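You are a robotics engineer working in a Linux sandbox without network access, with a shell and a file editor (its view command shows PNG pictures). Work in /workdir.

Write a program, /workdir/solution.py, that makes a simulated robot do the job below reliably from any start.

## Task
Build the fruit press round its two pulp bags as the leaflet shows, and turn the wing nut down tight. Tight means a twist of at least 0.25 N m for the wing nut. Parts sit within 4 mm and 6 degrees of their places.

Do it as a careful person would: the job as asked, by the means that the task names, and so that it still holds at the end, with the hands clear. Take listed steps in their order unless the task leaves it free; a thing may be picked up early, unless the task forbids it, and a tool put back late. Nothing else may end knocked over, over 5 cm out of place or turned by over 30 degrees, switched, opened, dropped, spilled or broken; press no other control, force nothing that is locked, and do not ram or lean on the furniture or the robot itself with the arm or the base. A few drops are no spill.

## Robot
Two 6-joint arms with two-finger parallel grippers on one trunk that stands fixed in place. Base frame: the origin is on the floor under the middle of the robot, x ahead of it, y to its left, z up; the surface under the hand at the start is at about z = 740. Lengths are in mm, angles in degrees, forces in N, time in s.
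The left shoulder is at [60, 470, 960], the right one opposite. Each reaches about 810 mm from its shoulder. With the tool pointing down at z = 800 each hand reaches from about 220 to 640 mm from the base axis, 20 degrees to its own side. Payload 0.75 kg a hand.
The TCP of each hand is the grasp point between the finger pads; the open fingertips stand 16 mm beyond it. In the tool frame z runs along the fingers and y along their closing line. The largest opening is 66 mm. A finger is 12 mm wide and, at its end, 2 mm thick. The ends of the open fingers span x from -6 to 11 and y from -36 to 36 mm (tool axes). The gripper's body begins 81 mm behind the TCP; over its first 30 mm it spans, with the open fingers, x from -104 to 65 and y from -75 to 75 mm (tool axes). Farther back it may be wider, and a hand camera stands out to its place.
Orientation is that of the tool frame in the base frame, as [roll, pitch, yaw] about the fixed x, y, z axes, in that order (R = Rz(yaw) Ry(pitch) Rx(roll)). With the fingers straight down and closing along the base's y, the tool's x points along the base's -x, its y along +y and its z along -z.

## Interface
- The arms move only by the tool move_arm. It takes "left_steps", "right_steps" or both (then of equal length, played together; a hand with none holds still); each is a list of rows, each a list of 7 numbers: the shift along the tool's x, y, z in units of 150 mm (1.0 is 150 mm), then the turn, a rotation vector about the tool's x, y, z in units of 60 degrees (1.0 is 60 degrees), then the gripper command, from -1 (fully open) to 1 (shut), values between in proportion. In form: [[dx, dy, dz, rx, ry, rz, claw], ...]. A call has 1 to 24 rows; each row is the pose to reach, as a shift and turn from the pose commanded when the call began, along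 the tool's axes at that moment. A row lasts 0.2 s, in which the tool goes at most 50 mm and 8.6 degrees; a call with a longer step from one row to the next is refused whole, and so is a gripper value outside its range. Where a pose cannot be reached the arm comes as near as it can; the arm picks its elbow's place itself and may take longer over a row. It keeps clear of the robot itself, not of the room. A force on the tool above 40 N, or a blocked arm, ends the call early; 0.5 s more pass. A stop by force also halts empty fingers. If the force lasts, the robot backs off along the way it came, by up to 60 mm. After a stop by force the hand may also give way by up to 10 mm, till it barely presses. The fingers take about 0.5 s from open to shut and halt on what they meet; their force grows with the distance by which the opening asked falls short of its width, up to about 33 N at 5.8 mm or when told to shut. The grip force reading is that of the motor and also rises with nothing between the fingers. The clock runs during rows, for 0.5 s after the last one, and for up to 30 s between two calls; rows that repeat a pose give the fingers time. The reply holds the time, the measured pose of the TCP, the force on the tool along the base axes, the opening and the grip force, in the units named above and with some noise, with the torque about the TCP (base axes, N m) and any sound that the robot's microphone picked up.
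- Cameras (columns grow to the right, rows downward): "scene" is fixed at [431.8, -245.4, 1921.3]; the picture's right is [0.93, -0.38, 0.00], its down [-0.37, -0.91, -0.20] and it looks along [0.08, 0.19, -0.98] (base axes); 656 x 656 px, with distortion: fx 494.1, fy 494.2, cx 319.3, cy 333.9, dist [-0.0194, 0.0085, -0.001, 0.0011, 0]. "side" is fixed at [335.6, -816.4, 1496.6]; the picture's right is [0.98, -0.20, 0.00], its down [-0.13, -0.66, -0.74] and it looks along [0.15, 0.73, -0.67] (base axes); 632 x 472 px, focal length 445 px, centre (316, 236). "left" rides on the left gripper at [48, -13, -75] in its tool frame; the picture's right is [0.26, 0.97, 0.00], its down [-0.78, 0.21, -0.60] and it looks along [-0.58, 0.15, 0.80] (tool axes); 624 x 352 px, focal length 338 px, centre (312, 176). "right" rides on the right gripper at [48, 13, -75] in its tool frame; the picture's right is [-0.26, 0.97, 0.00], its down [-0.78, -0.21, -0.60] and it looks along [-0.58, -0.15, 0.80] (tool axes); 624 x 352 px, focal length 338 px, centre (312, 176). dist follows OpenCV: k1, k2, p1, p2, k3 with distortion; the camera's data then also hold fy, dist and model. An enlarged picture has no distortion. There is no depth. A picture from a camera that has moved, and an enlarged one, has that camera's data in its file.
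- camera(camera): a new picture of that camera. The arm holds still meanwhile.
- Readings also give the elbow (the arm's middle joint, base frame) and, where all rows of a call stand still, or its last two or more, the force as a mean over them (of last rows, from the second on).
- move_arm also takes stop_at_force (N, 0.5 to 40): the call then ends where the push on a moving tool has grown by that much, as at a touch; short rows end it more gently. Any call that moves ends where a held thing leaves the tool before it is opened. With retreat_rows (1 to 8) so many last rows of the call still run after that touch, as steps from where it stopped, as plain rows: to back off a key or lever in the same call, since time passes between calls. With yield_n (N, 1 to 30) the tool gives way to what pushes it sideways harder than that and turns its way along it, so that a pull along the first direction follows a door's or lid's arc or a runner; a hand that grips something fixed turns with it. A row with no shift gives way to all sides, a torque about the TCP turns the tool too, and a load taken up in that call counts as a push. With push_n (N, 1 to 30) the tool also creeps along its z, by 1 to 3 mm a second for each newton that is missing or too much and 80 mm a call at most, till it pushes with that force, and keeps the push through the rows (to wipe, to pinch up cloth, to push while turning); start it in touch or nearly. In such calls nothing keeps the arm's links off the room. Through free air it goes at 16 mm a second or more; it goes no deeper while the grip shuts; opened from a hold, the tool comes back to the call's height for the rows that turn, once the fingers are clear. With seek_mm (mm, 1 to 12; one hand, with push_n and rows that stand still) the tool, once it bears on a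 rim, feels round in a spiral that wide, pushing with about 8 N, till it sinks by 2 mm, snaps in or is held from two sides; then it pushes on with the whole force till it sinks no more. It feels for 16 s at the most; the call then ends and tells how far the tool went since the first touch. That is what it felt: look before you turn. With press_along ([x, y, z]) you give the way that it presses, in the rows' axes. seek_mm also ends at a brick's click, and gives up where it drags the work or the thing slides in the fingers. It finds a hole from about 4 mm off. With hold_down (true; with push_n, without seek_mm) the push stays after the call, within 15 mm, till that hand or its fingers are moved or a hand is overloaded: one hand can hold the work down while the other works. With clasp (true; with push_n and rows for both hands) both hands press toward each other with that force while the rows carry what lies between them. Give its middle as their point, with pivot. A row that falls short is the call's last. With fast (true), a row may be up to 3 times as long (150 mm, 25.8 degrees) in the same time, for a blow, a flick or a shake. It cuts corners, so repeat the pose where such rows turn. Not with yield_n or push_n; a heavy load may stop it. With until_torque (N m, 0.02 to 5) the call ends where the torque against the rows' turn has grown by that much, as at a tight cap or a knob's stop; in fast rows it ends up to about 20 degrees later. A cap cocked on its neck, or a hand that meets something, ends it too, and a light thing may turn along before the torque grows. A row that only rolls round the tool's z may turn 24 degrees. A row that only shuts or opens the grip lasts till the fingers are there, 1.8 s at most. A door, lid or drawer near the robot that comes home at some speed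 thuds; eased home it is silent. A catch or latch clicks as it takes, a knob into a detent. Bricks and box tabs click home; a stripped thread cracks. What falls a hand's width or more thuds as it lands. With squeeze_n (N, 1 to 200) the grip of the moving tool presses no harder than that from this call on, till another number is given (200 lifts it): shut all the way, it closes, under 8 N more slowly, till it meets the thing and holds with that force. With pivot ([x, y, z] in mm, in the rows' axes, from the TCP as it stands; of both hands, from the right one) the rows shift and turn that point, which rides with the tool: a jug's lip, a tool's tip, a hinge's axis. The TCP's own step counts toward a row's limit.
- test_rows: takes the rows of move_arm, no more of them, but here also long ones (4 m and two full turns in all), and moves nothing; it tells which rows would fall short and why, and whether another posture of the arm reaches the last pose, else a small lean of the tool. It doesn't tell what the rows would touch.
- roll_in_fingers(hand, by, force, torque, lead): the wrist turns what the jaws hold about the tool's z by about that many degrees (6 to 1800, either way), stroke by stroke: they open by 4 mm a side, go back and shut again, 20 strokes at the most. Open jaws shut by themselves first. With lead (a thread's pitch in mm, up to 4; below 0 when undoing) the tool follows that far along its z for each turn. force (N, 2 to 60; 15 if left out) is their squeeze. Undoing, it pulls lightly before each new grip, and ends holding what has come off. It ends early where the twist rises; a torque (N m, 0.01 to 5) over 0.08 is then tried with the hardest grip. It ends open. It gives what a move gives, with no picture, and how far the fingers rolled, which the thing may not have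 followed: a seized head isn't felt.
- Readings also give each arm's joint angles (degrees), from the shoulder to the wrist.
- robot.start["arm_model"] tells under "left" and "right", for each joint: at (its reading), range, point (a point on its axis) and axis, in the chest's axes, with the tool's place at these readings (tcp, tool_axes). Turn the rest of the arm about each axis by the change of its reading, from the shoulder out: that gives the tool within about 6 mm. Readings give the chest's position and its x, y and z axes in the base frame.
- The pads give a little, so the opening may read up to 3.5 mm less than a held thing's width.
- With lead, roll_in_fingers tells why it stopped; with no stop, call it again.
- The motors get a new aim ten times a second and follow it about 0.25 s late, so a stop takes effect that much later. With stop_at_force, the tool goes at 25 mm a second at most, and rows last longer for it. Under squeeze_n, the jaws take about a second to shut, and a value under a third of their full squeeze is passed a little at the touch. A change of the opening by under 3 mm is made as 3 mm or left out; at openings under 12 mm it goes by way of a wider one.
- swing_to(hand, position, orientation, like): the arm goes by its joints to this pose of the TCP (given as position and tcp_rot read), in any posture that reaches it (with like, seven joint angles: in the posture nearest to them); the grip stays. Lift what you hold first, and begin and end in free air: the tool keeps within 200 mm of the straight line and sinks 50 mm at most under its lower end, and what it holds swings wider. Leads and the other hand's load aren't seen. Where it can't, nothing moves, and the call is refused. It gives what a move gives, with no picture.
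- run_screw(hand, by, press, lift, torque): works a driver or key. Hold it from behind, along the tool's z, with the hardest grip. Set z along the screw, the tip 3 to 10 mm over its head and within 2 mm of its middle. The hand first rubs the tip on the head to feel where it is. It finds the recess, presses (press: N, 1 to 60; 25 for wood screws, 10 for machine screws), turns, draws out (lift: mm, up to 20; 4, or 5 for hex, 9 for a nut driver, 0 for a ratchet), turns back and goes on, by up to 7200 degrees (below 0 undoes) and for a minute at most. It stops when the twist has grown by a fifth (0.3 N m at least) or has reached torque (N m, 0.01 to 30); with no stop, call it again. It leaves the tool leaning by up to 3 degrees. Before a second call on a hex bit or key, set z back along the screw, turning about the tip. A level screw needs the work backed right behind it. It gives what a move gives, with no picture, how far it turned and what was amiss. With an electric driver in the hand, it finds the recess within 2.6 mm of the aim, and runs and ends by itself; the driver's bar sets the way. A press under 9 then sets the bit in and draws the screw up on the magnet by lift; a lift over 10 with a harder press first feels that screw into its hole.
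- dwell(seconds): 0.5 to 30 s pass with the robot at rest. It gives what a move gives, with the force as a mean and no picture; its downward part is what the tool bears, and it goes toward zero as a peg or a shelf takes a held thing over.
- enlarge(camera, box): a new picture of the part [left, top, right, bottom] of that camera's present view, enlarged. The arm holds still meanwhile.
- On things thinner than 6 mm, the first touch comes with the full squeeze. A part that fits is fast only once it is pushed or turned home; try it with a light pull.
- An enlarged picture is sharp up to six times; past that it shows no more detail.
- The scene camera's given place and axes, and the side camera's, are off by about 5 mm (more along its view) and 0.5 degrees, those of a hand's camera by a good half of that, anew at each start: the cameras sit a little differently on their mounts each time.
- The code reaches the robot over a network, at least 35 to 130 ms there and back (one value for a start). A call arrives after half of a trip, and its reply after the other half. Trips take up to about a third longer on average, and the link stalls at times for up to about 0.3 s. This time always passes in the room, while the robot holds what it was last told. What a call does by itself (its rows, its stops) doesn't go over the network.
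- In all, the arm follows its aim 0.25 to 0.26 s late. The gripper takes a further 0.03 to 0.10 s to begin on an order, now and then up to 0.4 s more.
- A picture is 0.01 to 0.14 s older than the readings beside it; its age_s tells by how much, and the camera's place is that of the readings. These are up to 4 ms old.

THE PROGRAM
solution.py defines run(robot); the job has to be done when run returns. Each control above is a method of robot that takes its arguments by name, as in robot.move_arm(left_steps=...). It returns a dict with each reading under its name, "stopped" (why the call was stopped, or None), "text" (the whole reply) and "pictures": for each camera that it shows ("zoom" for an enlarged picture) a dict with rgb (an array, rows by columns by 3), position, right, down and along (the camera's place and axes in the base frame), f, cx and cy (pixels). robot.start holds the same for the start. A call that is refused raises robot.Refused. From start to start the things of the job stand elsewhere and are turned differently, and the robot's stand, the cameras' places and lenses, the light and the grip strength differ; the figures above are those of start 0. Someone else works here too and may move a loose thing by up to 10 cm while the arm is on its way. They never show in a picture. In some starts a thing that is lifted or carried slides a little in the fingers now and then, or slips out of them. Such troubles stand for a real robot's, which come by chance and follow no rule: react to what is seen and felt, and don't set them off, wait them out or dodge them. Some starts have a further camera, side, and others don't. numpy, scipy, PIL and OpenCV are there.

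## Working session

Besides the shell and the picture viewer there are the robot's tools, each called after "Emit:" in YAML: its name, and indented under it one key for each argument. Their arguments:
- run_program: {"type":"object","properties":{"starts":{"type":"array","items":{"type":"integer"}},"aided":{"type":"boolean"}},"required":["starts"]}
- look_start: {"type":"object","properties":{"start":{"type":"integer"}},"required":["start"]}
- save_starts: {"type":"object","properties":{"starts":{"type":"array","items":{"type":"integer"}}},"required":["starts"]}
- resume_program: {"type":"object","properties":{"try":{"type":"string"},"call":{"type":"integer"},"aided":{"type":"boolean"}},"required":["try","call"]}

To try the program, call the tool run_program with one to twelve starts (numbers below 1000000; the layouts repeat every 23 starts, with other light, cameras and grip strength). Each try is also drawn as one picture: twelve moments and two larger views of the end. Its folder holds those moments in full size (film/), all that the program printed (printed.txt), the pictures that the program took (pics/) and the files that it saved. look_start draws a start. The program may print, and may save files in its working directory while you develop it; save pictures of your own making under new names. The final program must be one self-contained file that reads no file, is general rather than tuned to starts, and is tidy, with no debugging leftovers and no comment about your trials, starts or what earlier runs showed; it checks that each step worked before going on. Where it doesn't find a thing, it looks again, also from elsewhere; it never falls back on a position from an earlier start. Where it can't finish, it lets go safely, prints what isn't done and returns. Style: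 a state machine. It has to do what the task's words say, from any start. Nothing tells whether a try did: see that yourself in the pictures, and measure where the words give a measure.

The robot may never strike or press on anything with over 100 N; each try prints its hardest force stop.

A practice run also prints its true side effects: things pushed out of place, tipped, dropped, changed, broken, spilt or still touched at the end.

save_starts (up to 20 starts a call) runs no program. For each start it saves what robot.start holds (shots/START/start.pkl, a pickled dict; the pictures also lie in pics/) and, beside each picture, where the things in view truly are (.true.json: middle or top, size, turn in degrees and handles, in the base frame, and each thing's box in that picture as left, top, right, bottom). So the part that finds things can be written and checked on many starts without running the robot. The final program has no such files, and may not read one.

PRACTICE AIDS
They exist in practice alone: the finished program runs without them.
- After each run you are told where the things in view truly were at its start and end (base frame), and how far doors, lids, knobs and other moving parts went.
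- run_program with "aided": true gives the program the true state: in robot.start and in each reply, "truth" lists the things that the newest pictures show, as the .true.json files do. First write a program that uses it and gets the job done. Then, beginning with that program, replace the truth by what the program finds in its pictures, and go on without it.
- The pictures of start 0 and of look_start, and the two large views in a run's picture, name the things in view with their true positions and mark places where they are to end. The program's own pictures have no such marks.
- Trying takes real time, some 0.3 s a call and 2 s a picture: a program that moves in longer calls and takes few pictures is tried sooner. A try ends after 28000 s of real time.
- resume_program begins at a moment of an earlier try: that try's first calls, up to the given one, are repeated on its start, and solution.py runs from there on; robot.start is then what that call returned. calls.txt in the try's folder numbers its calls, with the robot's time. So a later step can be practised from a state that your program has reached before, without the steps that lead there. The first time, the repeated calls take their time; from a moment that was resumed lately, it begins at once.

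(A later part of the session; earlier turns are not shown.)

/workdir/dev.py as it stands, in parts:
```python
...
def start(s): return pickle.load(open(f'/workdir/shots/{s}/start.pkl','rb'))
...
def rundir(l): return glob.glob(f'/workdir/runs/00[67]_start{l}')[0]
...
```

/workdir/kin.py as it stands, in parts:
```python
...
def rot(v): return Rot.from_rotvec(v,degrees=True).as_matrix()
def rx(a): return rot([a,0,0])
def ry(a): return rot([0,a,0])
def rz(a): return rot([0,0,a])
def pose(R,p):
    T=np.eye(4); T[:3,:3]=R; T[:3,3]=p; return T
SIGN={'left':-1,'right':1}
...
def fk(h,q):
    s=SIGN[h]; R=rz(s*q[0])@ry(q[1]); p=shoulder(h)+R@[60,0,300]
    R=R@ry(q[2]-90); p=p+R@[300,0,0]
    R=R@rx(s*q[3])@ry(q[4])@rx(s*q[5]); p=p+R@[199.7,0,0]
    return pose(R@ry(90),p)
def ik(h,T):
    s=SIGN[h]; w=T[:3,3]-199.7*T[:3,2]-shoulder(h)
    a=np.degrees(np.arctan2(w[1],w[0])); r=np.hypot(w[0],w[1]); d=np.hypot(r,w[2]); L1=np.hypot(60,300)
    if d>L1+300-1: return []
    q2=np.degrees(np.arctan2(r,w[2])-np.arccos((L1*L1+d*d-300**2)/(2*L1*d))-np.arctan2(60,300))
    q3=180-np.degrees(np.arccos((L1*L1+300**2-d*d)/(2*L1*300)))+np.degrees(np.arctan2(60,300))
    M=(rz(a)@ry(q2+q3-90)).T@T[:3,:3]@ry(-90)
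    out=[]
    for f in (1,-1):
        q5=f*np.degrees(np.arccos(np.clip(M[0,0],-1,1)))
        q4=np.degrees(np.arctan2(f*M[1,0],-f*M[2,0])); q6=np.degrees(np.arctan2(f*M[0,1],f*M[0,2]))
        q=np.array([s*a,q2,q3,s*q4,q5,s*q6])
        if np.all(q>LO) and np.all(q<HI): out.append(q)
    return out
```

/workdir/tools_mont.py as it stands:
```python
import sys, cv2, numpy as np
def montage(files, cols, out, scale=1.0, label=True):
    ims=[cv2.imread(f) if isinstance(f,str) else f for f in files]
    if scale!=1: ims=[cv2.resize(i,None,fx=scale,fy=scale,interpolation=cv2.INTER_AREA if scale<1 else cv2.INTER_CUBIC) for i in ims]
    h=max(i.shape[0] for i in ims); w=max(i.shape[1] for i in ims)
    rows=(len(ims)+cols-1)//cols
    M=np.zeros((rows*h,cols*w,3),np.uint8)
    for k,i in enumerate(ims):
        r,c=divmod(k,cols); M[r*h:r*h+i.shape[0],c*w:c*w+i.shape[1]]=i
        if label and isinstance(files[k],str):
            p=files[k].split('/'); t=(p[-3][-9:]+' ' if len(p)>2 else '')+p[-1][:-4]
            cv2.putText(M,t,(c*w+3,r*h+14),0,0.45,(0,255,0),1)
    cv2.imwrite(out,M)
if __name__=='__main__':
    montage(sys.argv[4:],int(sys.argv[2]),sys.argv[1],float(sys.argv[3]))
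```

View /workdir/tmp/tops0.png

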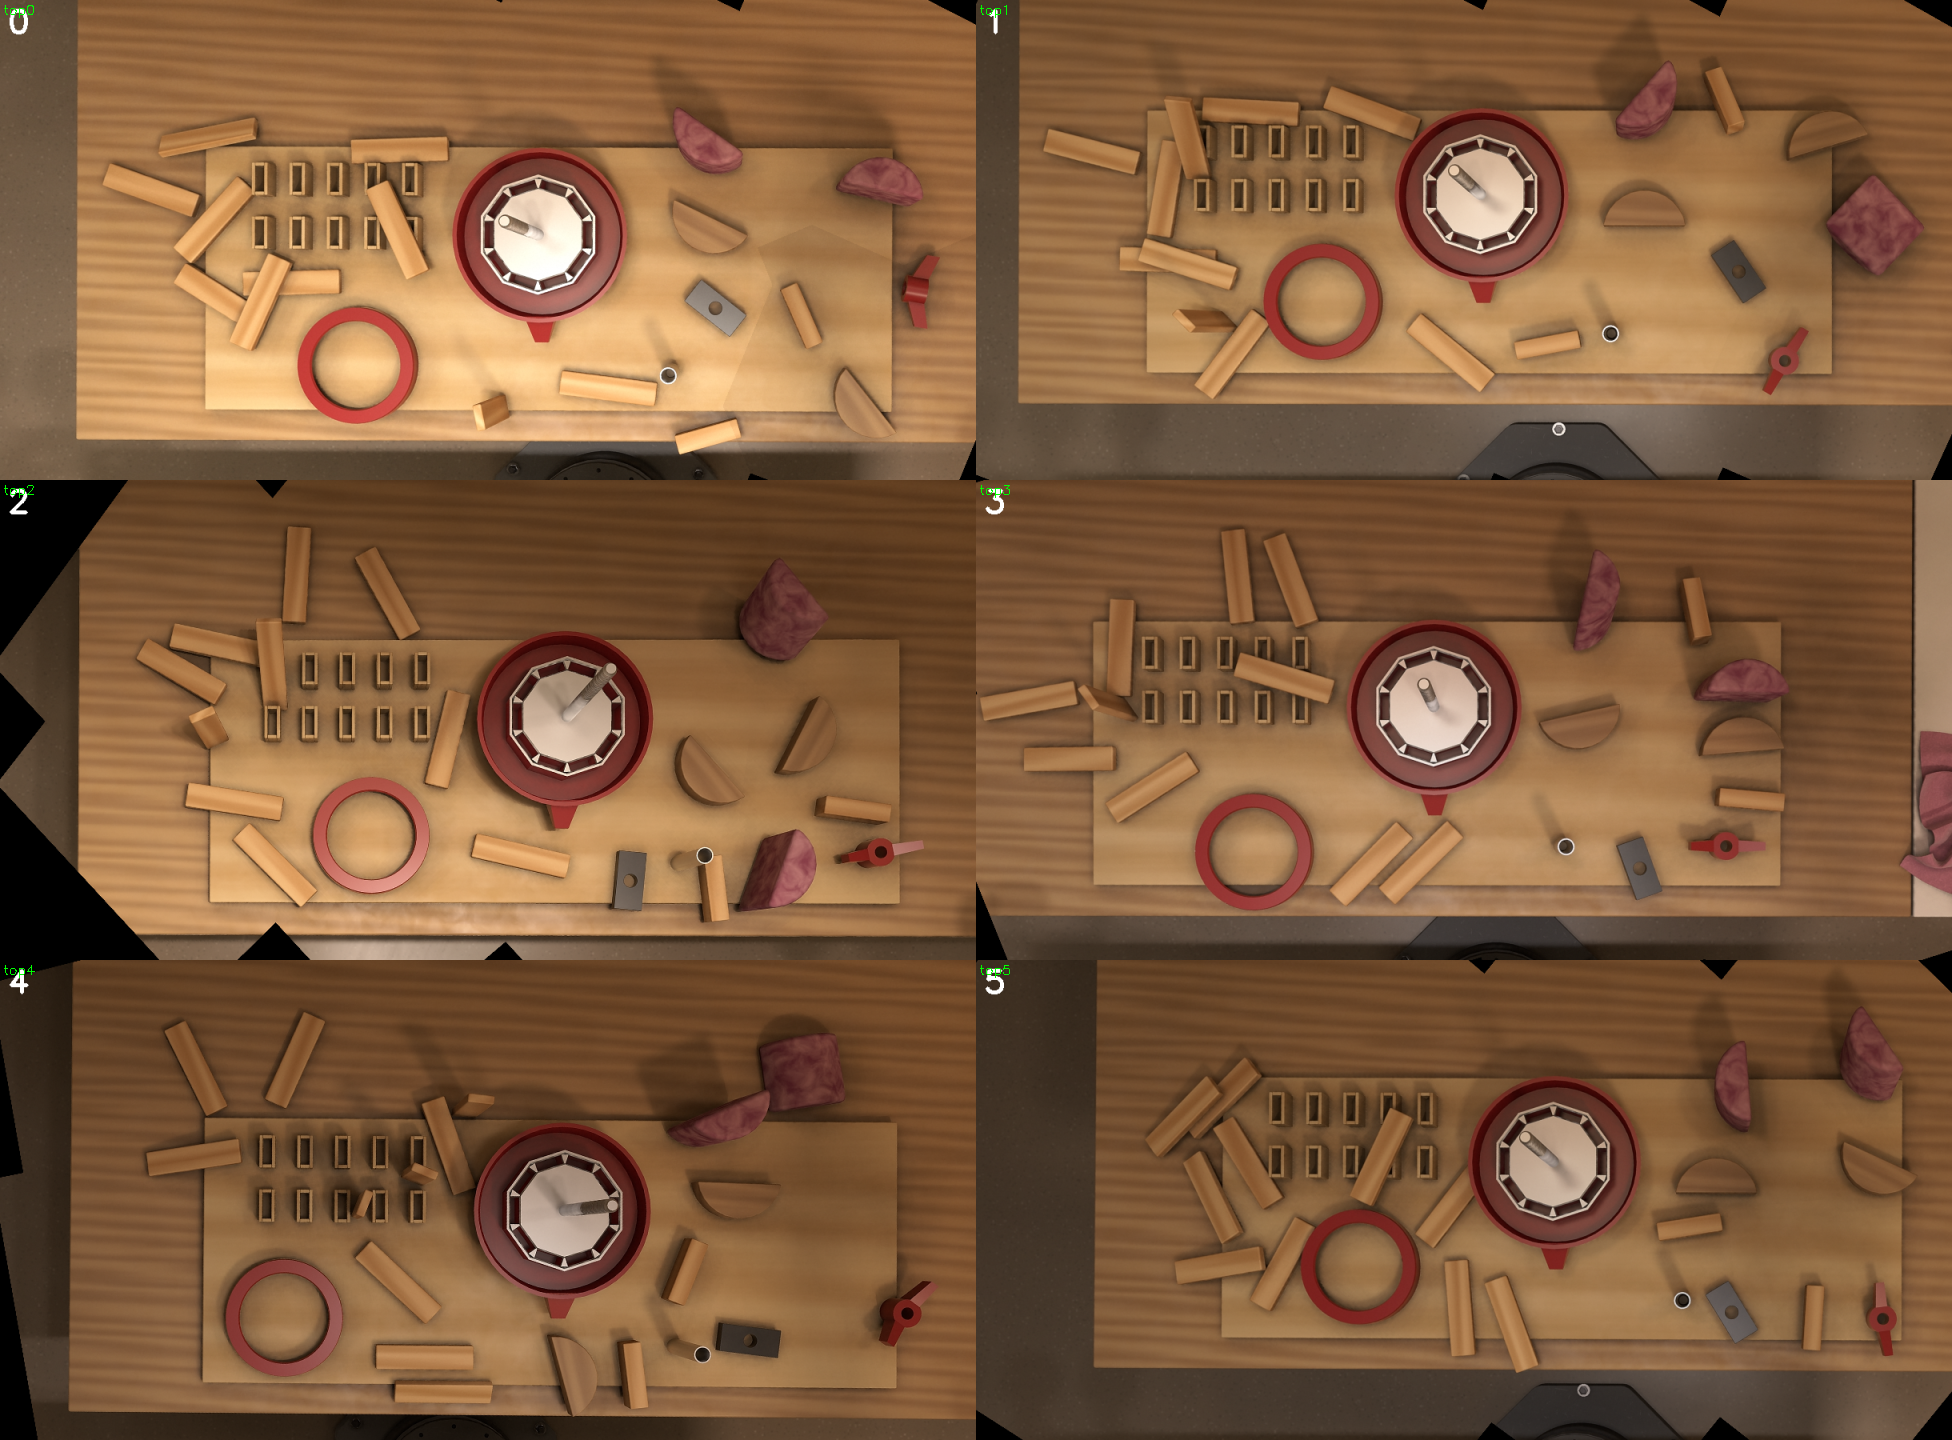

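View /workdir/tmp/tops6.png

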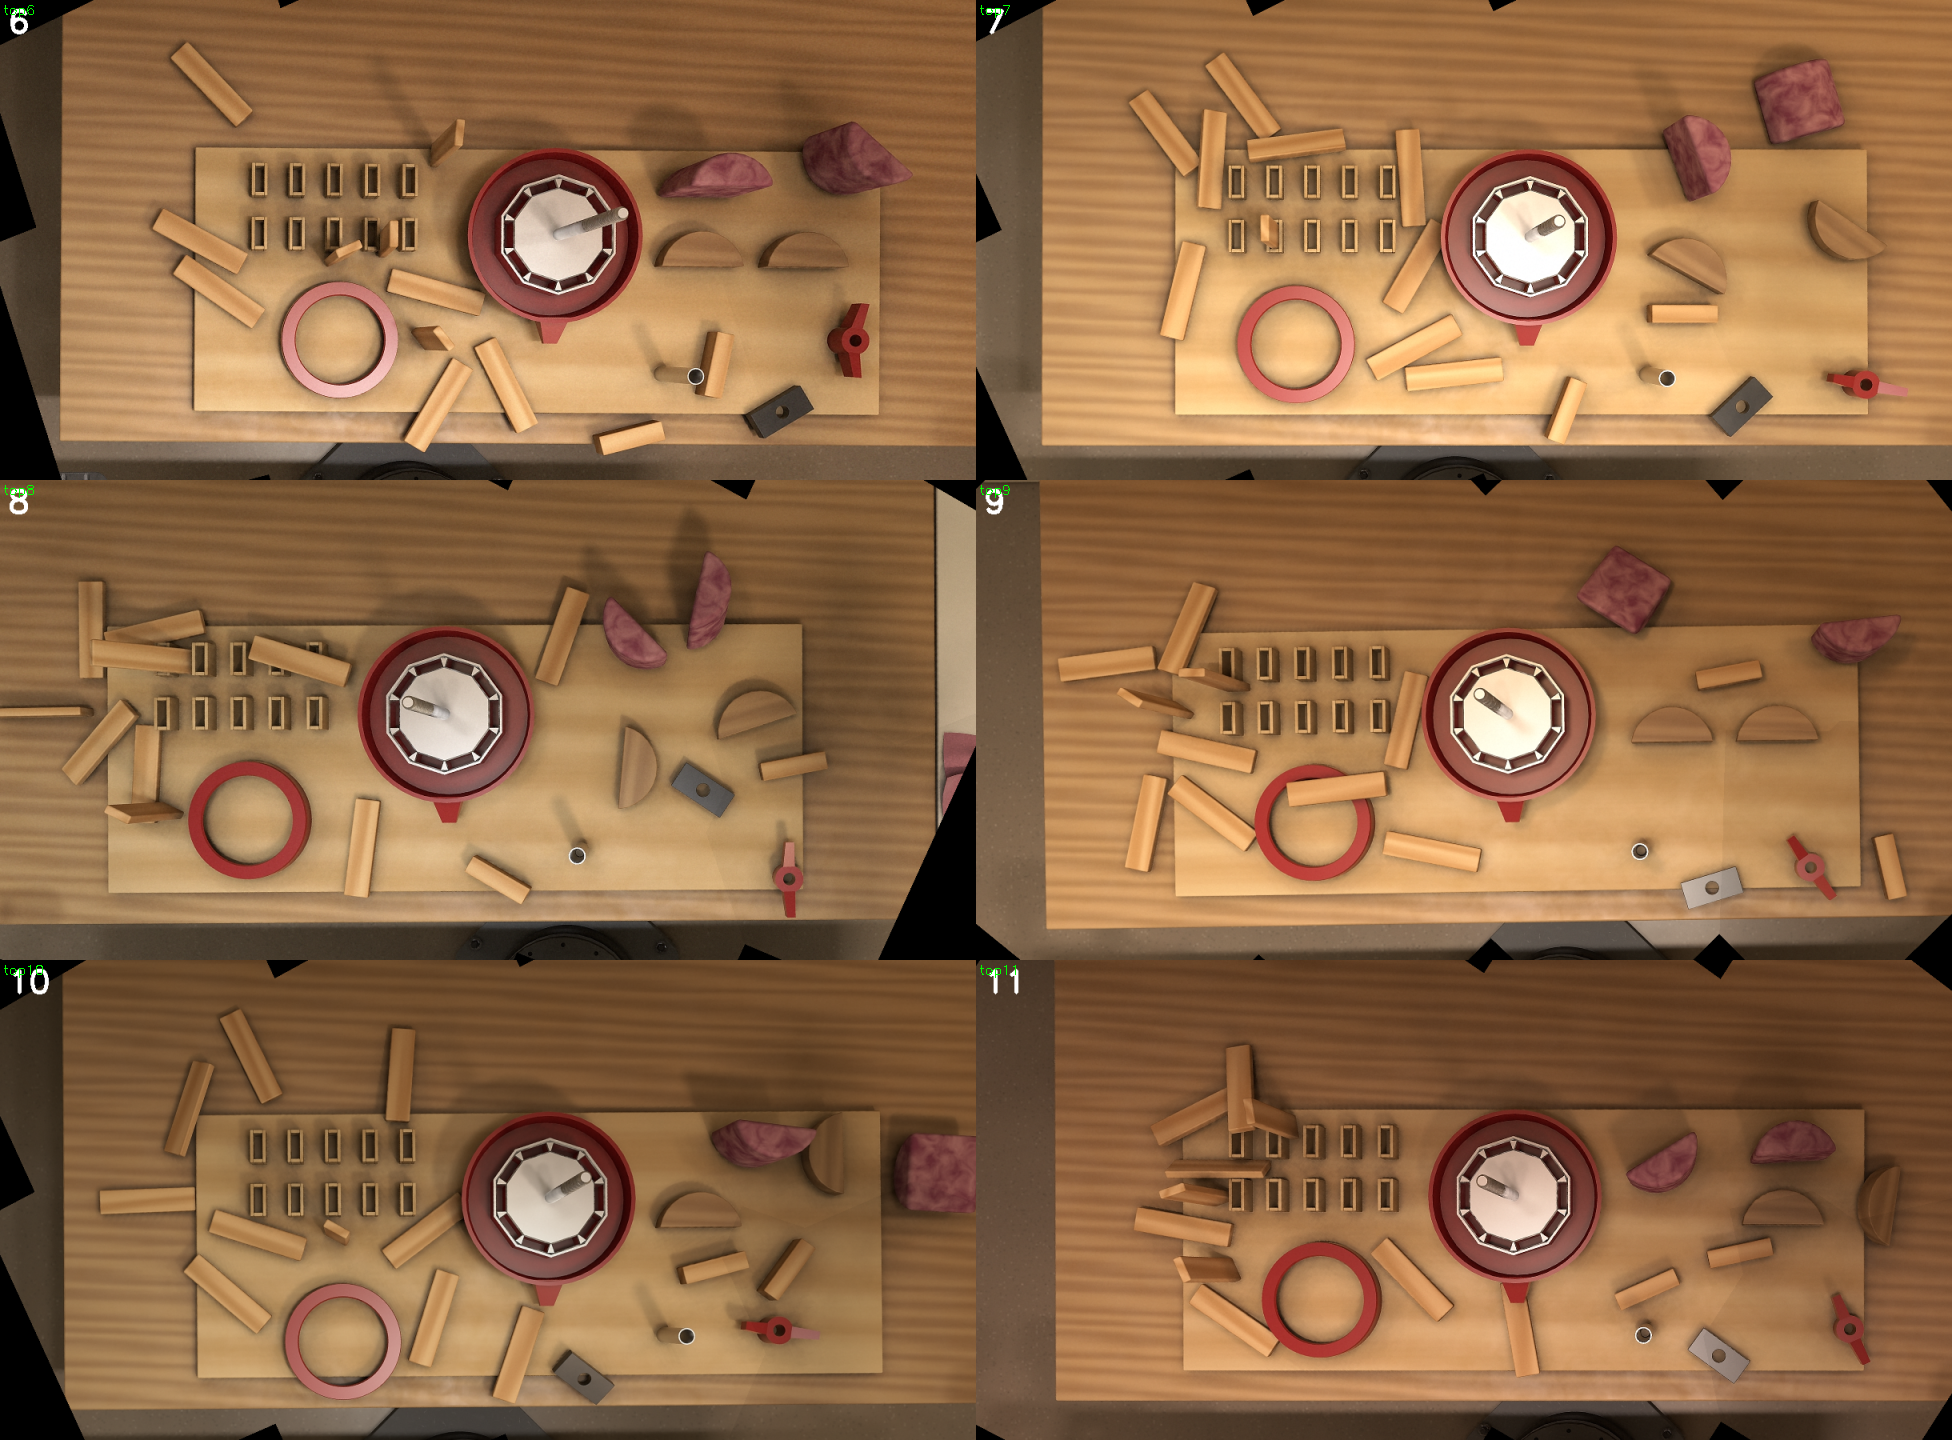

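View /workdir/tmp/tops12.png

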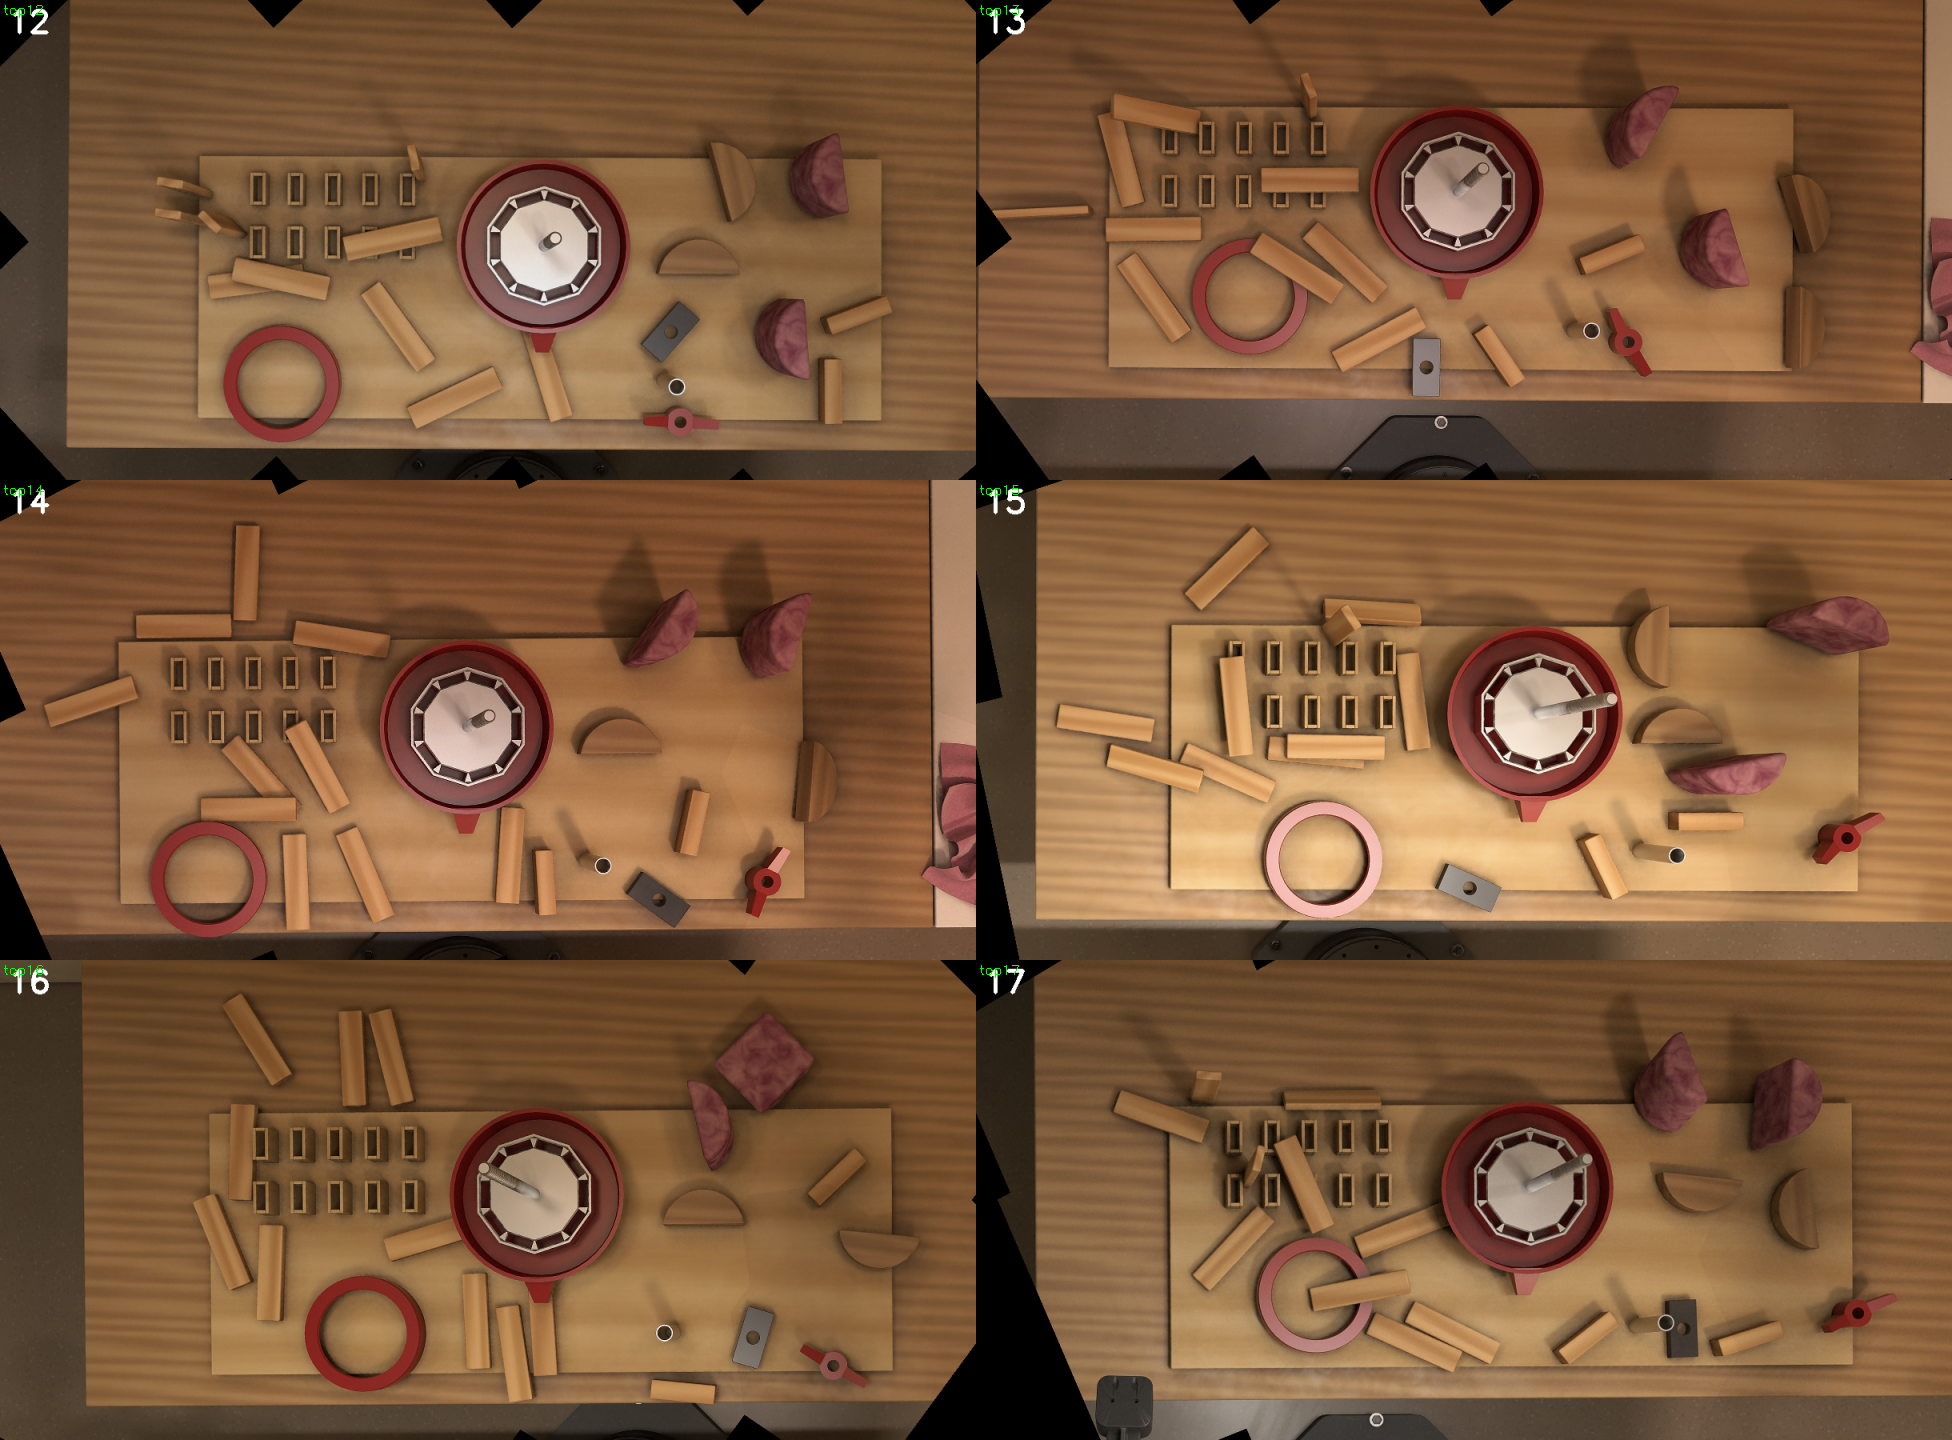

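View /workdir/tmp/tops18.png

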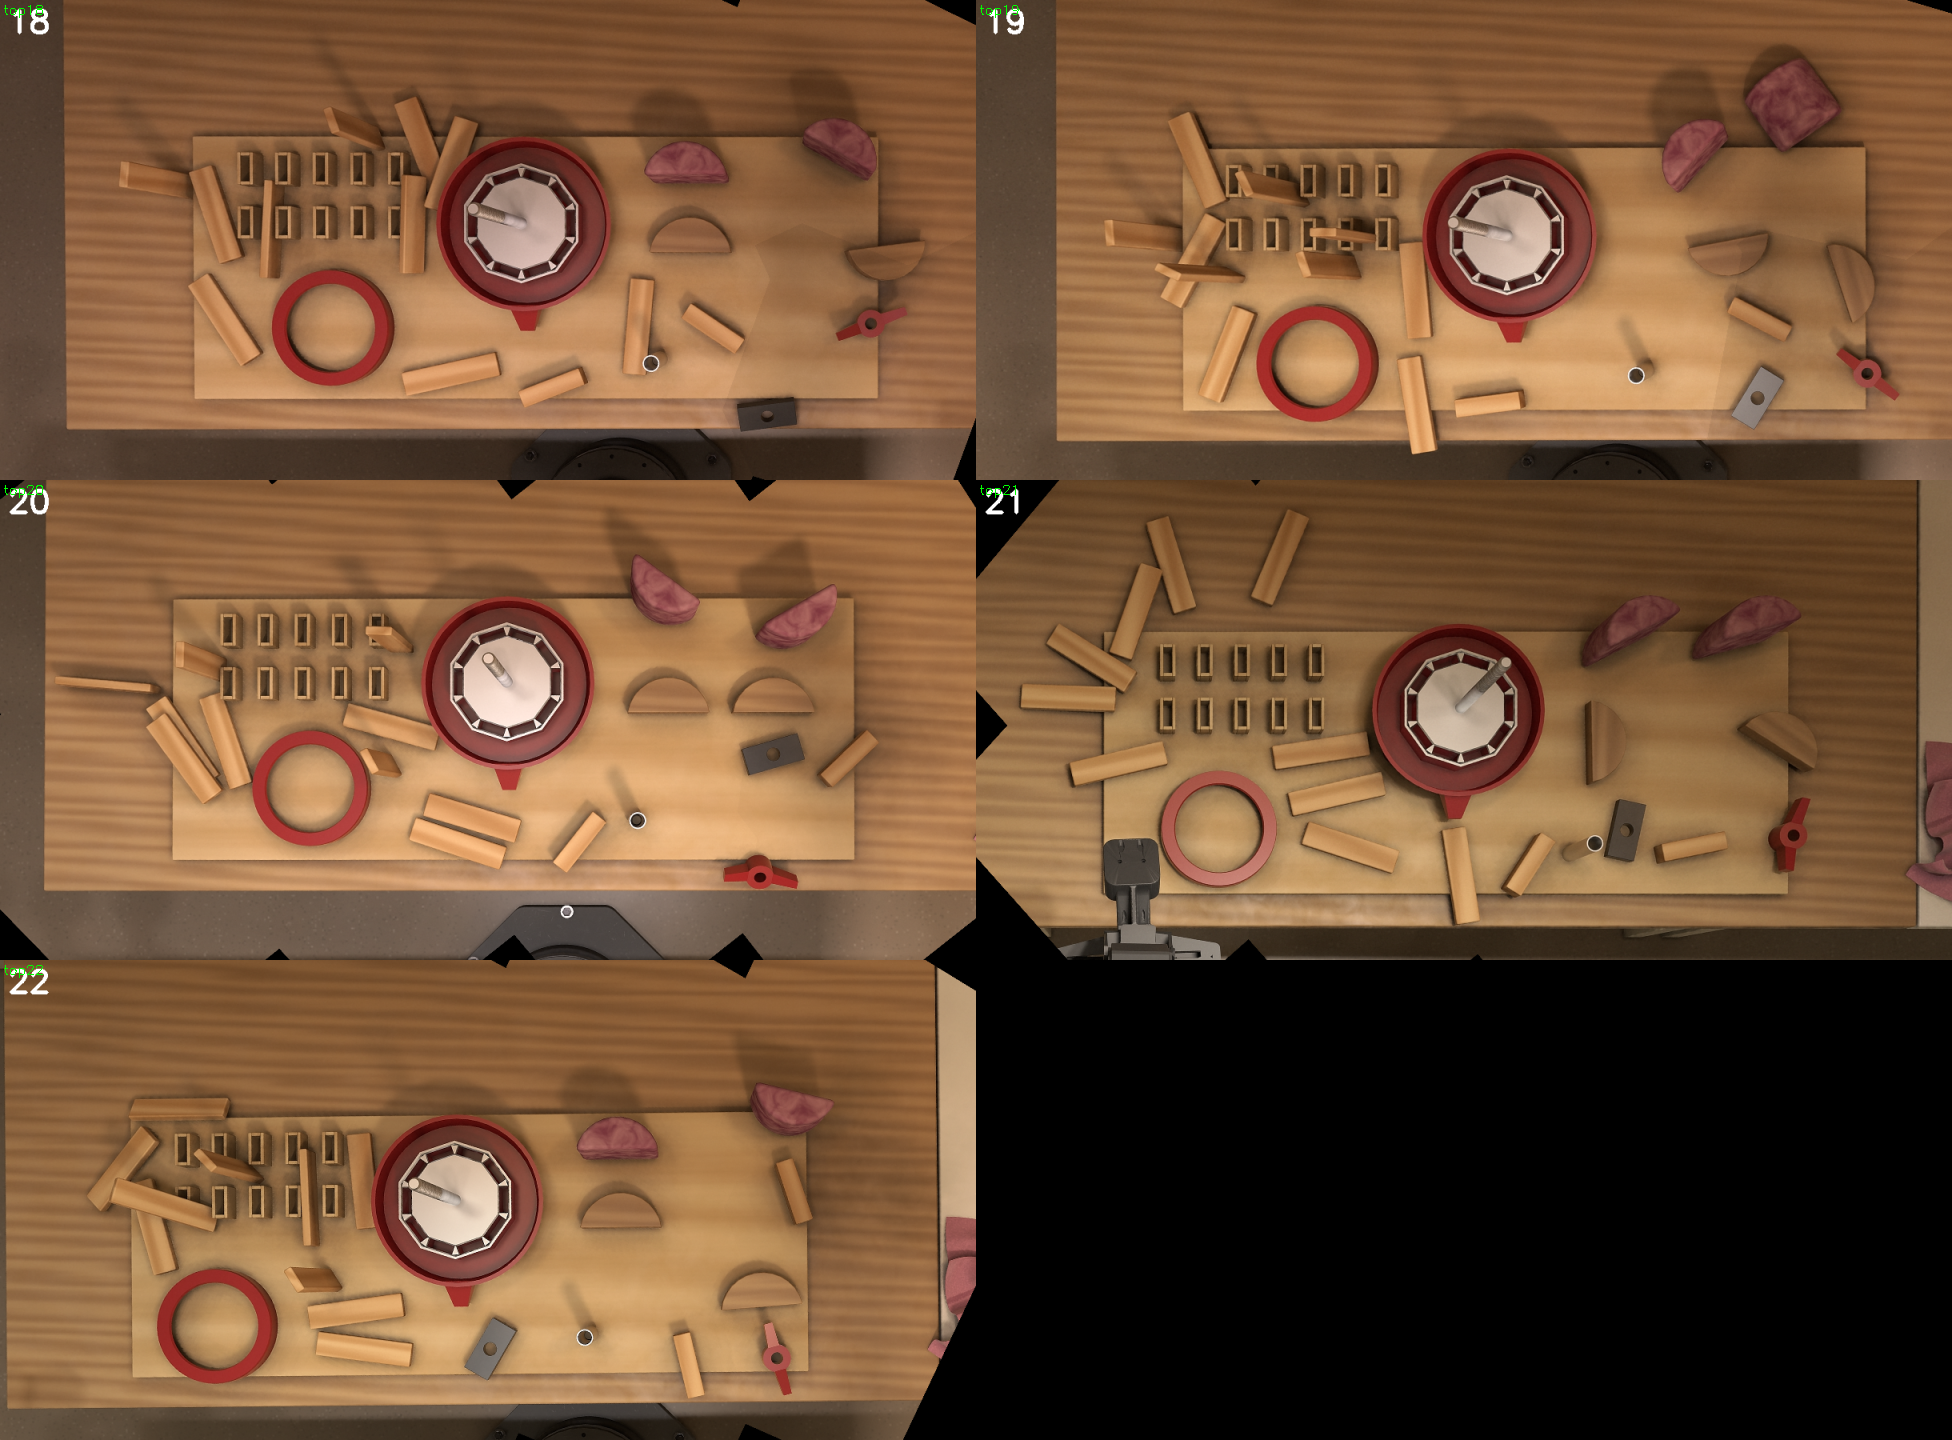

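```bash
cd /workdir && cat > tmp/fitk.py <<'EOF'
import sys; sys.path.insert(0,'/workdir')
from dev import *; from kin import *
from scipy.optimize import least_squares
D=[]
for l in range(23):
    for e in pickle.load(open(rundir(l)+'/log.pkl','rb')):
        h=e['h']; r=e['r']; D.append((h,np.delete(r[h+'_joint angles'],2),np.array(r[h+'_position']),np.array(r[h+'_tcp_rot']),np.array(r[h+'_elbow']),e['q'],l,r['stopped']))
def f(p):
    out=[]
    for h,q,pos,rpy,el,*_ in D:
        s=SIGN[h]; R=rz(s*q[0])@ry(q[1]); x=np.array([p[4],-p[5]*s,p[6]])+R@[p[0],0,p[1]]; out.append(x-el)
        R=R@ry(q[2]-90); x=x+R@[p[2],0,0]; R=R@rx(s*q[3])@ry(q[4])@rx(s*q[5]); x=x+R@[p[3],p[7],p[8]]; out.append(x-pos)
    return np.concatenate(out)
r=least_squares(f,[60,300,300,199.7,60,470,960,0,0]); print(r.x.round(2),r.fun.std())
s=start(0); print(s['arm_model']['left']); print({k:v for k,v in s['pictures']['left'].items() if k!='rgb'})
for l in (0,1,2,3):
    s=start(l)
    for h in SIGN:
        p=s['pictures'][h]; R=Rot.from_euler('xyz',s[h+'_tcp_rot'],degrees=True).as_matrix()
        print(l,h,(R.T@(np.array(p['position'])-s[h+'_position'])).round(1),(R.T@np.array([p['right'],p['down'],p['along']]).T).T.round(3).tolist(),p['f'],p['cx'],p['cy'],p.get('dist'))
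EOF
python3 tmp/fitk.py
```

```text
[5.9580e+01 3.0011e+02 2.9998e+02 1.9976e+02 5.9970e+01 4.7004e+02
 9.5994e+02 1.0000e-02 1.0000e-01] 0.28731733983815866
{'at': [52.49, 19.09, 0.0, 74.64, -0.05, 87.25, 52.28], 'range': [[-175.0, 175.0], [-104.0, 70.0], [0.0, 0.0], [2.0, 178.0], [-175.0, 175.0], [-105.0, 126.0], [-175.0, 175.0]], 'point': [[60.0, 470.0, -48.0], [60.0, 470.0, 0.0], [60.0, 470.0, 0.0], [154.0, 347.5, 264.0], [275.5, 189.2, 251.0], [336.3, 110.1, 244.5], [335.3, 111.6, 139.8]], 'axis': [[0.0, 0.0, -1.0], [0.7932, 0.609, 0.0], [0.0, 0.0, 0.0], [0.7932, 0.609, 0.0], [-0.6077, 0.7915, 0.0651], [0.7932, 0.6089, 0.0009], [0.0097, -0.0141, 0.9999]], 'slides': [False, False, False, False, False, False, False], 'tcp': [334.5, 112.9, 44.8], 'tool_axes': [[-1.0, 0.0028, 0.0089], [0.0029, 0.9999, 0.0141], [-0.0089, 0.0141, -0.9999]]}
{'position': array([ 286.5,   99. , 1079.8]), 'right': array([-0.2522,  0.9676,  0.0145]), 'down': array([0.7823, 0.1951, 0.5916]), 'along': array([ 0.5696,  0.1606, -0.806 ]), 'f': 337.5, 'cx': 312.0, 'cy': 176.0, 'age_s': 0.052}
0 left [ 48.4 -12.8 -74.7] [[0.256, 0.967, 0.001], [-0.776, 0.206, -0.596], [-0.576, 0.151, 0.803]] 337.5 312.0 176.0 None
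0 right [ 48.   13.2 -74.7] [[-0.256, 0.967, 0.001], [-0.776, -0.205, -0.596], [-0.576, -0.153, 0.803]] 337.5 312.0 176.0 None
1 left [ 48.5 -12.2 -74.7] [[0.256, 0.967, -0.0], [-0.777, 0.205, -0.595], [-0.575, 0.152, 0.804]] 337.5 312.0 176.0 None
1 right [ 48.1  11.8 -74.2] [[-0.257, 0.966, 0.001], [-0.777, -0.206, -0.595], [-0.575, -0.154, 0.803]] 337.5 312.0 176.0 None
2 left [ 48.1 -13.  -75.1] [[0.254, 0.967, -0.0], [-0.775, 0.204, -0.598], [-0.578, 0.152, 0.801]] 337.5 312.0 176.0 None
2 right [ 48.7  13.  -74.6] [[-0.258, 0.966, -0.001], [-0.775, -0.207, -0.597], [-0.577, -0.153, 0.802]] 337.5 312.0 176.0 None
3 left [ 46.8 -11.9 -72.2] [[0.256, 0.967, -0.001], [-0.776, 0.205, -0.597], [-0.577, 0.153, 0.802]] 337.5 312.0 176.0 None
3 right [ 47.1  12.3 -74.2] [[-0.257, 0.966, -0.001], [-0.776, -0.207, -0.596], [-0.577, -0.152, 0.803]] 337.5 312.0 176.0 None
```

```bash
cd /workdir && sed -i 's/R@\[60,0,300\]/R@[59.55,0,300]/; s/199\.7\b/199.75/g; s/np.hypot(60,300)/np.hypot(59.55,300)/; s/np.arctan2(60,300)/np.arctan2(59.55,300)/g' kin.py && cat > exp3.py <<'EOF'
import pickle
LOG=[]
class Arm:
    def __init__(s,robot,h): s.robot=robot; s.h=h; s.grip=-1
    def swing(s,q):
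        T=fk(s.h,q)
        s.r=s.robot.swing_to(hand=s.h,position=list(T[:3,3]),orientation=list(Rot.from_matrix(T[:3,:3]).as_euler('xyz',degrees=True)),like=list(np.insert(q,2,0)))
        s.cmd=T; s.q=np.array(q,float); s.log('swing')
    def log(s,tag): LOG.append(dict(h=s.h,tag=tag,q=s.q.copy(),r={k:v for k,v in s.r.items() if k!='pictures'}))
    def qs(s,Q,tag='',**kw):
        rows=[]
        for q in Q:
            D=np.linalg.inv(s.cmd)@fk(s.h,q); rows.append([*(D[:3,3]/150),*(Rot.from_matrix(D[:3,:3]).as_rotvec(degrees=True)/60),s.grip])
        s.r=s.robot.move_arm(**{s.h+'_steps':rows},**kw); s.q=np.array(Q[-1],float); s.cmd=fk(s.h,s.q); s.log(tag)
    def to(s,q,tag='',n=None):
        q=np.array(q,float); n=n or int(max(1,np.ceil(np.abs(q-s.q).sum()/7)))
        s.qs(np.linspace(s.q,q,n+1)[1:],tag)
    def dwell(s,t): s.r=s.robot.dwell(seconds=t); s.log('dwell')
def tool(z,x,p):
    z=np.array(z,float); z/=np.linalg.norm(z); x=np.array(x,float); x-=z*(x@z); x/=np.linalg.norm(x)
    return pose(np.c_[x,np.cross(z,x),z],p)
def best(h,T): return min(ik(h,T),key=lambda q:abs(q[3])+.3*abs(q[5]))
def run(robot):
    A={h:Arm(robot,h) for h in SIGN}; park=np.array([0,-45,118,0,107,0.])
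    for h in A: A[h].swing(park)
    L,R=A['left'],A['right']
    q0=best('left',tool([.55,-.55,-.6],[0,0,1],[470,60,1040])); L.swing(q0); L.dwell(2)
    for d,n in ((.4,8),(-.4,14),(.15,4)):
        for i in range(n): L.to(L.q+d,'stair')
        L.dwell(3)
    for d in (3,-3,3,-3):
        L.to(L.q+d,'one',1); L.dwell(1); L.to(L.q+d,'slow',6); L.dwell(1)
    L.swing(park)
    p=robot.start['pictures']['scene']
    def z(X,half):
        d=np.array(X)-p['position']; c=p['f']*np.array([d@p['right'],d@p['down']])/(d@p['along'])+[p['cx'],p['cy']]
        w=half*p['f']/(d@p['along']); robot.enlarge(camera='scene',box=[*(c-w),*(c+w)])
    P=np.array([p['position'][0],p['position'][1]+60,1050.])
    for roll in (0,90,180,-90):
        R.swing(best('right',tool([0,1,0],rot([0,roll,0])@[0,0,1.],P)))
        for g in ((-1,0.1,1) if roll==0 else (-1,)):
            R.grip=g; R.qs([R.q]*4,'grip'); z(P-[0,60,0],130); z(P-[0,35,0],65); robot.camera(camera='right')
        R.grip=-1; R.qs([R.q]*2)
    R.swing(best('right',tool([.3,1,0],[0,0,1.],[350,-120,1050])))
    L.swing(best('left',tool([.3,-1,0],[0,0,1.],[350,120,1050])))
    for y in (80,50,30,20,10,0):
        R.to(best('right',tool([.3,1,0],[0,0,1.],[350,-y,1050])),'near'); L.to(best('left',tool([.3,-1,0],[0,0,1.],[350,y,1050])),'near')
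        if y in (80,30): robot.camera(camera='left')
        if L.r['stopped'] or R.r['stopped']: break
    pickle.dump(LOG,open('log.pkl','wb'))
EOF
cat kin.py exp3.py > solution.py
```

```text
(no output)
```

Emit:
run_program:
  starts: [0,12]

```text
start 0: the program crashed; ended at 4 s after 2 calls; force stops 0; side effects: none; picture: runs/008_start0/film.png
truly, at the start (base frame, mm): spindle sleeve middle [355.0, -175.0, 792.0], turned -90.0 degrees; stave middle [629.0, 164.0, 757.0], turned -179.0 degrees; stave middle [310.0, 35.0, 812.0], turned -79.0 degrees; stave middle [580.0, 480.0, 745.0], turned -64.0 degrees; stave middle [464.0, 298.0, 757.0], turned -128.0 degrees; stave middle [334.0, -96.0, 757.0], turned 175.0 degrees; stave middle [645.0, 406.0, 752.0], turned -169.0 degrees; stave middle [528.0, 158.0, 781.0], turned 128.0 degrees; stave middle [440.0, 332.0, 767.0], turned 64.0 degrees; stave middle [444.0, 386.0, 757.0], turned 144.0 degrees; stave middle [542.0, 394.0, 757.0], turned -85.0 degrees; top hoop middle [362.0, 214.0, 761.0], turned 9.0 degrees; pulp bag middle [626.0, -212.0, 795.0], turned 55.0 degrees; half-round board middle [308.0, -404.0, 763.0], turned 39.0 degrees; press block middle [275.0, -220.0, 751.0], turned -74.0 degrees; pulp bag middle [590.0, -428.0, 795.0], turned -102.0 degrees
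truly, at the end (base frame, mm): spindle sleeve middle [355.0, -175.0, 792.0], turned -90.0 degrees; stave middle [629.0, 164.0, 757.0], turned -179.0 degrees; stave middle [310.0, 35.0, 812.0], turned -79.0 degrees; stave middle [580.0, 480.0, 745.0], turned -64.0 degrees; stave middle [464.0, 298.0, 757.0], turned -128.0 degrees; stave middle [334.0, -96.0, 757.0], turned 175.0 degrees; stave middle [645.0, 406.0, 752.0], turned -169.0 degrees; stave middle [528.0, 158.0, 781.0], turned 128.0 degrees; stave middle [440.0, 332.0, 767.0], turned 64.0 degrees; stave middle [444.0, 386.0, 757.0], turned 144.0 degrees; stave middle [542.0, 394.0, 757.0], turned -85.0 degrees; top hoop middle [362.0, 214.0, 761.0], turned 9.0 degrees; pulp bag middle [626.0, -212.0, 795.0], turned 55.0 degrees; half-round board middle [308.0, -404.0, 763.0], turned 39.0 degrees; press block middle [275.0, -220.0, 751.0], turned -74.0 degrees; pulp bag middle [590.0, -428.0, 795.0], turned -102.0 degrees
Traceback (most recent call last):
  File "solution.py", line 57, in run
    q0=best('left',tool([.55,-.55,-.6],[0,0,1],[470,60,1040])); L.swing(q0); L.dwell(2)
  File "solution.py", line 52, in best
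    def best(h,T): return min(ik(h,T),key=lambda q:abs(q[3])+.3*abs(q[5]))
                          ~~~^^^^^^^^^^^^^^^^^^^^^^^^^^^^^^^^^^^^^^^^^^^^^
ValueError: min() iterable argument is empty

start 12: the program crashed; ended at 4 s after 2 calls; force stops 0; side effects: none; picture: runs/008_start12/film.png
truly, at the start (base frame, mm): spindle sleeve middle [355.0, -175.0, 792.0], turned -90.0 degrees; stave middle [421.0, 158.0, 757.0], turned 172.0 degrees; stave middle [617.0, 132.0, 812.0], turned 102.0 degrees; stave middle [333.0, 87.0, 757.0], turned -86.0 degrees; stave middle [552.0, 408.0, 812.0], turned 173.0 degrees; stave middle [529.0, 163.0, 781.0], turned 163.0 degrees; stave middle [587.0, 406.0, 812.0], turned 171.0 degrees; stave middle [480.0, 303.0, 767.0], turned 77.0 degrees; stave middle [477.0, 335.0, 757.0], turned 80.0 degrees; stave middle [543.0, 361.0, 812.0], turned 137.0 degrees; stave middle [364.0, -28.0, 757.0], turned -104.0 degrees; top hoop middle [350.0, 301.0, 761.0], turned 23.0 degrees; pulp bag middle [604.0, -351.0, 795.0], turned 8.0 degrees; half-round board middle [510.0, -215.0, 763.0], turned -90.0 degrees; press block middle [344.0, -380.0, 764.0], turned 1.0 degrees; pulp bag middle [410.0, -308.0, 795.0], turned 4.0 degrees
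truly, at the end (base frame, mm): spindle sleeve middle [355.0, -175.0, 792.0], turned -90.0 degrees; stave middle [421.0, 158.0, 757.0], turned 172.0 degrees; stave middle [617.0, 132.0, 812.0], turned 102.0 degrees; stave middle [333.0, 87.0, 757.0], turned -86.0 degrees; stave middle [552.0, 408.0, 812.0], turned 173.0 degrees; stave middle [529.0, 163.0, 781.0], turned 163.0 degrees; stave middle [587.0, 406.0, 812.0], turned 171.0 degrees; stave middle [480.0, 303.0, 767.0], turned 77.0 degrees; stave middle [477.0, 335.0, 757.0], turned 80.0 degrees; stave middle [543.0, 361.0, 812.0], turned 137.0 degrees; stave middle [364.0, -28.0, 757.0], turned -104.0 degrees; top hoop middle [350.0, 301.0, 761.0], turned 23.0 degrees; pulp bag middle [604.0, -351.0, 795.0], turned 8.0 degrees; half-round board middle [510.0, -215.0, 763.0], turned -90.0 degrees; press block middle [344.0, -380.0, 764.0], turned 1.0 degrees; pulp bag middle [410.0, -308.0, 795.0], turned 4.0 degrees
Traceback (most recent call last):
  File "solution.py", line 57, in run
    q0=best('left',tool([.55,-.55,-.6],[0,0,1],[470,60,1040])); L.swing(q0); L.dwell(2)
  File "solution.py", line 52, in best
    def best(h,T): return min(ik(h,T),key=lambda q:abs(q[3])+.3*abs(q[5]))
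                          ~~~^^^^^^^^^^^^^^^^^^^^^^^^^^^^^^^^^^^^^^^^^^^^^
ValueError: min() iterable argument is empty
```

```bash
cd /workdir && python3 - <<'EOF'
s=open('exp3.py').read()
s=s.replace("tool([.55,-.55,-.6],[0,0,1],[470,60,1040])","tool([.3,-.7,-.6],[0,0,1],[470,60,1040])")
s=s.replace("R.swing(best('right',tool([0,1,0],rot([0,roll,0])@[0,0,1.],P)))","R.swing(best('right',tool([0,1,0],rot([0,roll,0])@[0,0,1.],P)))")
s=s.replace("P=np.array([p['position'][0],p['position'][1]+60,1050.])","P=np.array([400,-100,1100.])")
s=s.replace("[.3,1,0],[0,0,1.]","[.3,1,0],[0,0,-1.]").replace("[.3,-1,0],[0,0,1.]","[.3,-1,0],[0,0,-1.]")
open('exp3.py','w').write(s)
EOF
cat > mock0.py <<'EOF'
import pickle,numpy as np,runpy,os
class R:
    start=pickle.load(open('/workdir/shots/0/start.pkl','rb'))
    def swing_to(s,**k): print('swing',k['hand'],np.round(k['like'])); return {'stopped':None}
    def move_arm(s,**k):
        for h in('left_steps','right_steps'):
            if h in k:
                a=np.vstack([np.zeros(7),k[h]]); d=np.diff(a,axis=0); assert len(a)<=25
                assert np.linalg.norm(d[:,:3],axis=1).max()*150<50 and np.linalg.norm(d[:,3:6],axis=1).max()*60<8.6,(d)
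        return {'stopped':None}
    def __getattr__(s,n): return lambda **k:{'stopped':None}
os.chdir('/workdir/tmp'); runpy.run_path('/workdir/solution.py')['run'](R())
EOF
cat kin.py exp3.py > solution.py; python3 mock0.py
```

```text
swing left [  0. -45.   0. 118.   0. 107.   0.]
swing right [  0. -45.   0. 118.   0. 107.   0.]
swing left [ 37.  17.   0.  85.  40.  37. 126.]Traceback (most recent call last):
  File "/workdir/mock0.py", line 12, in <module>
    os.chdir('/workdir/tmp'); runpy.run_path('/workdir/solution.py')['run'](R())
                              ~~~~~~~~~~~~~~~~~~~~~~~~~~~~~~~~~~~~~~~~~~~~~^^^^^
  File "/workdir/solution.py", line 62, in run
    L.to(L.q+d,'one',1); L.dwell(1); L.to(L.q+d,'slow',6); L.dwell(1)
    ~~~~^^^^^^^^^^^^^^^
  File "/workdir/solution.py", line 47, in to
    s.qs(np.linspace(s.q,q,n+1)[1:],tag)
    ~~~~^^^^^^^^^^^^^^^^^^^^^^^^^^^^^^^^
  File "/workdir/solution.py", line 44, in qs
    s.r=s.robot.move_arm(**{s.h+'_steps':rows},**kw); s.q=np.array(Q[-1],float); s.cmd=fk(s.h,s.q); s.log(tag)
        ~~~~~~~~~~~~~~~~^^^^^^^^^^^^^^^^^^^^^^^^^^^^
  File "/workdir/mock0.py", line 9, in move_arm
    assert np.linalg.norm(d[:,:3],axis=1).max()*150<50 and np.linalg.norm(d[:,3:6],axis=1).max()*60<8.6,(d)
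           ^^^^^^^^^^^^^^^^^^^^^^^^^^^^^^^^^^^^^^^^^^^^^^^^^^^^^^^^^^^^^^^^^^^^^^^^^^^^^^^^^^^^^^^^^^^^
AssertionError: [[-0.25063674  0.32003312  0.21626928 -0.12866278 -0.09182698 -0.09768827
  -1.        ]]
```

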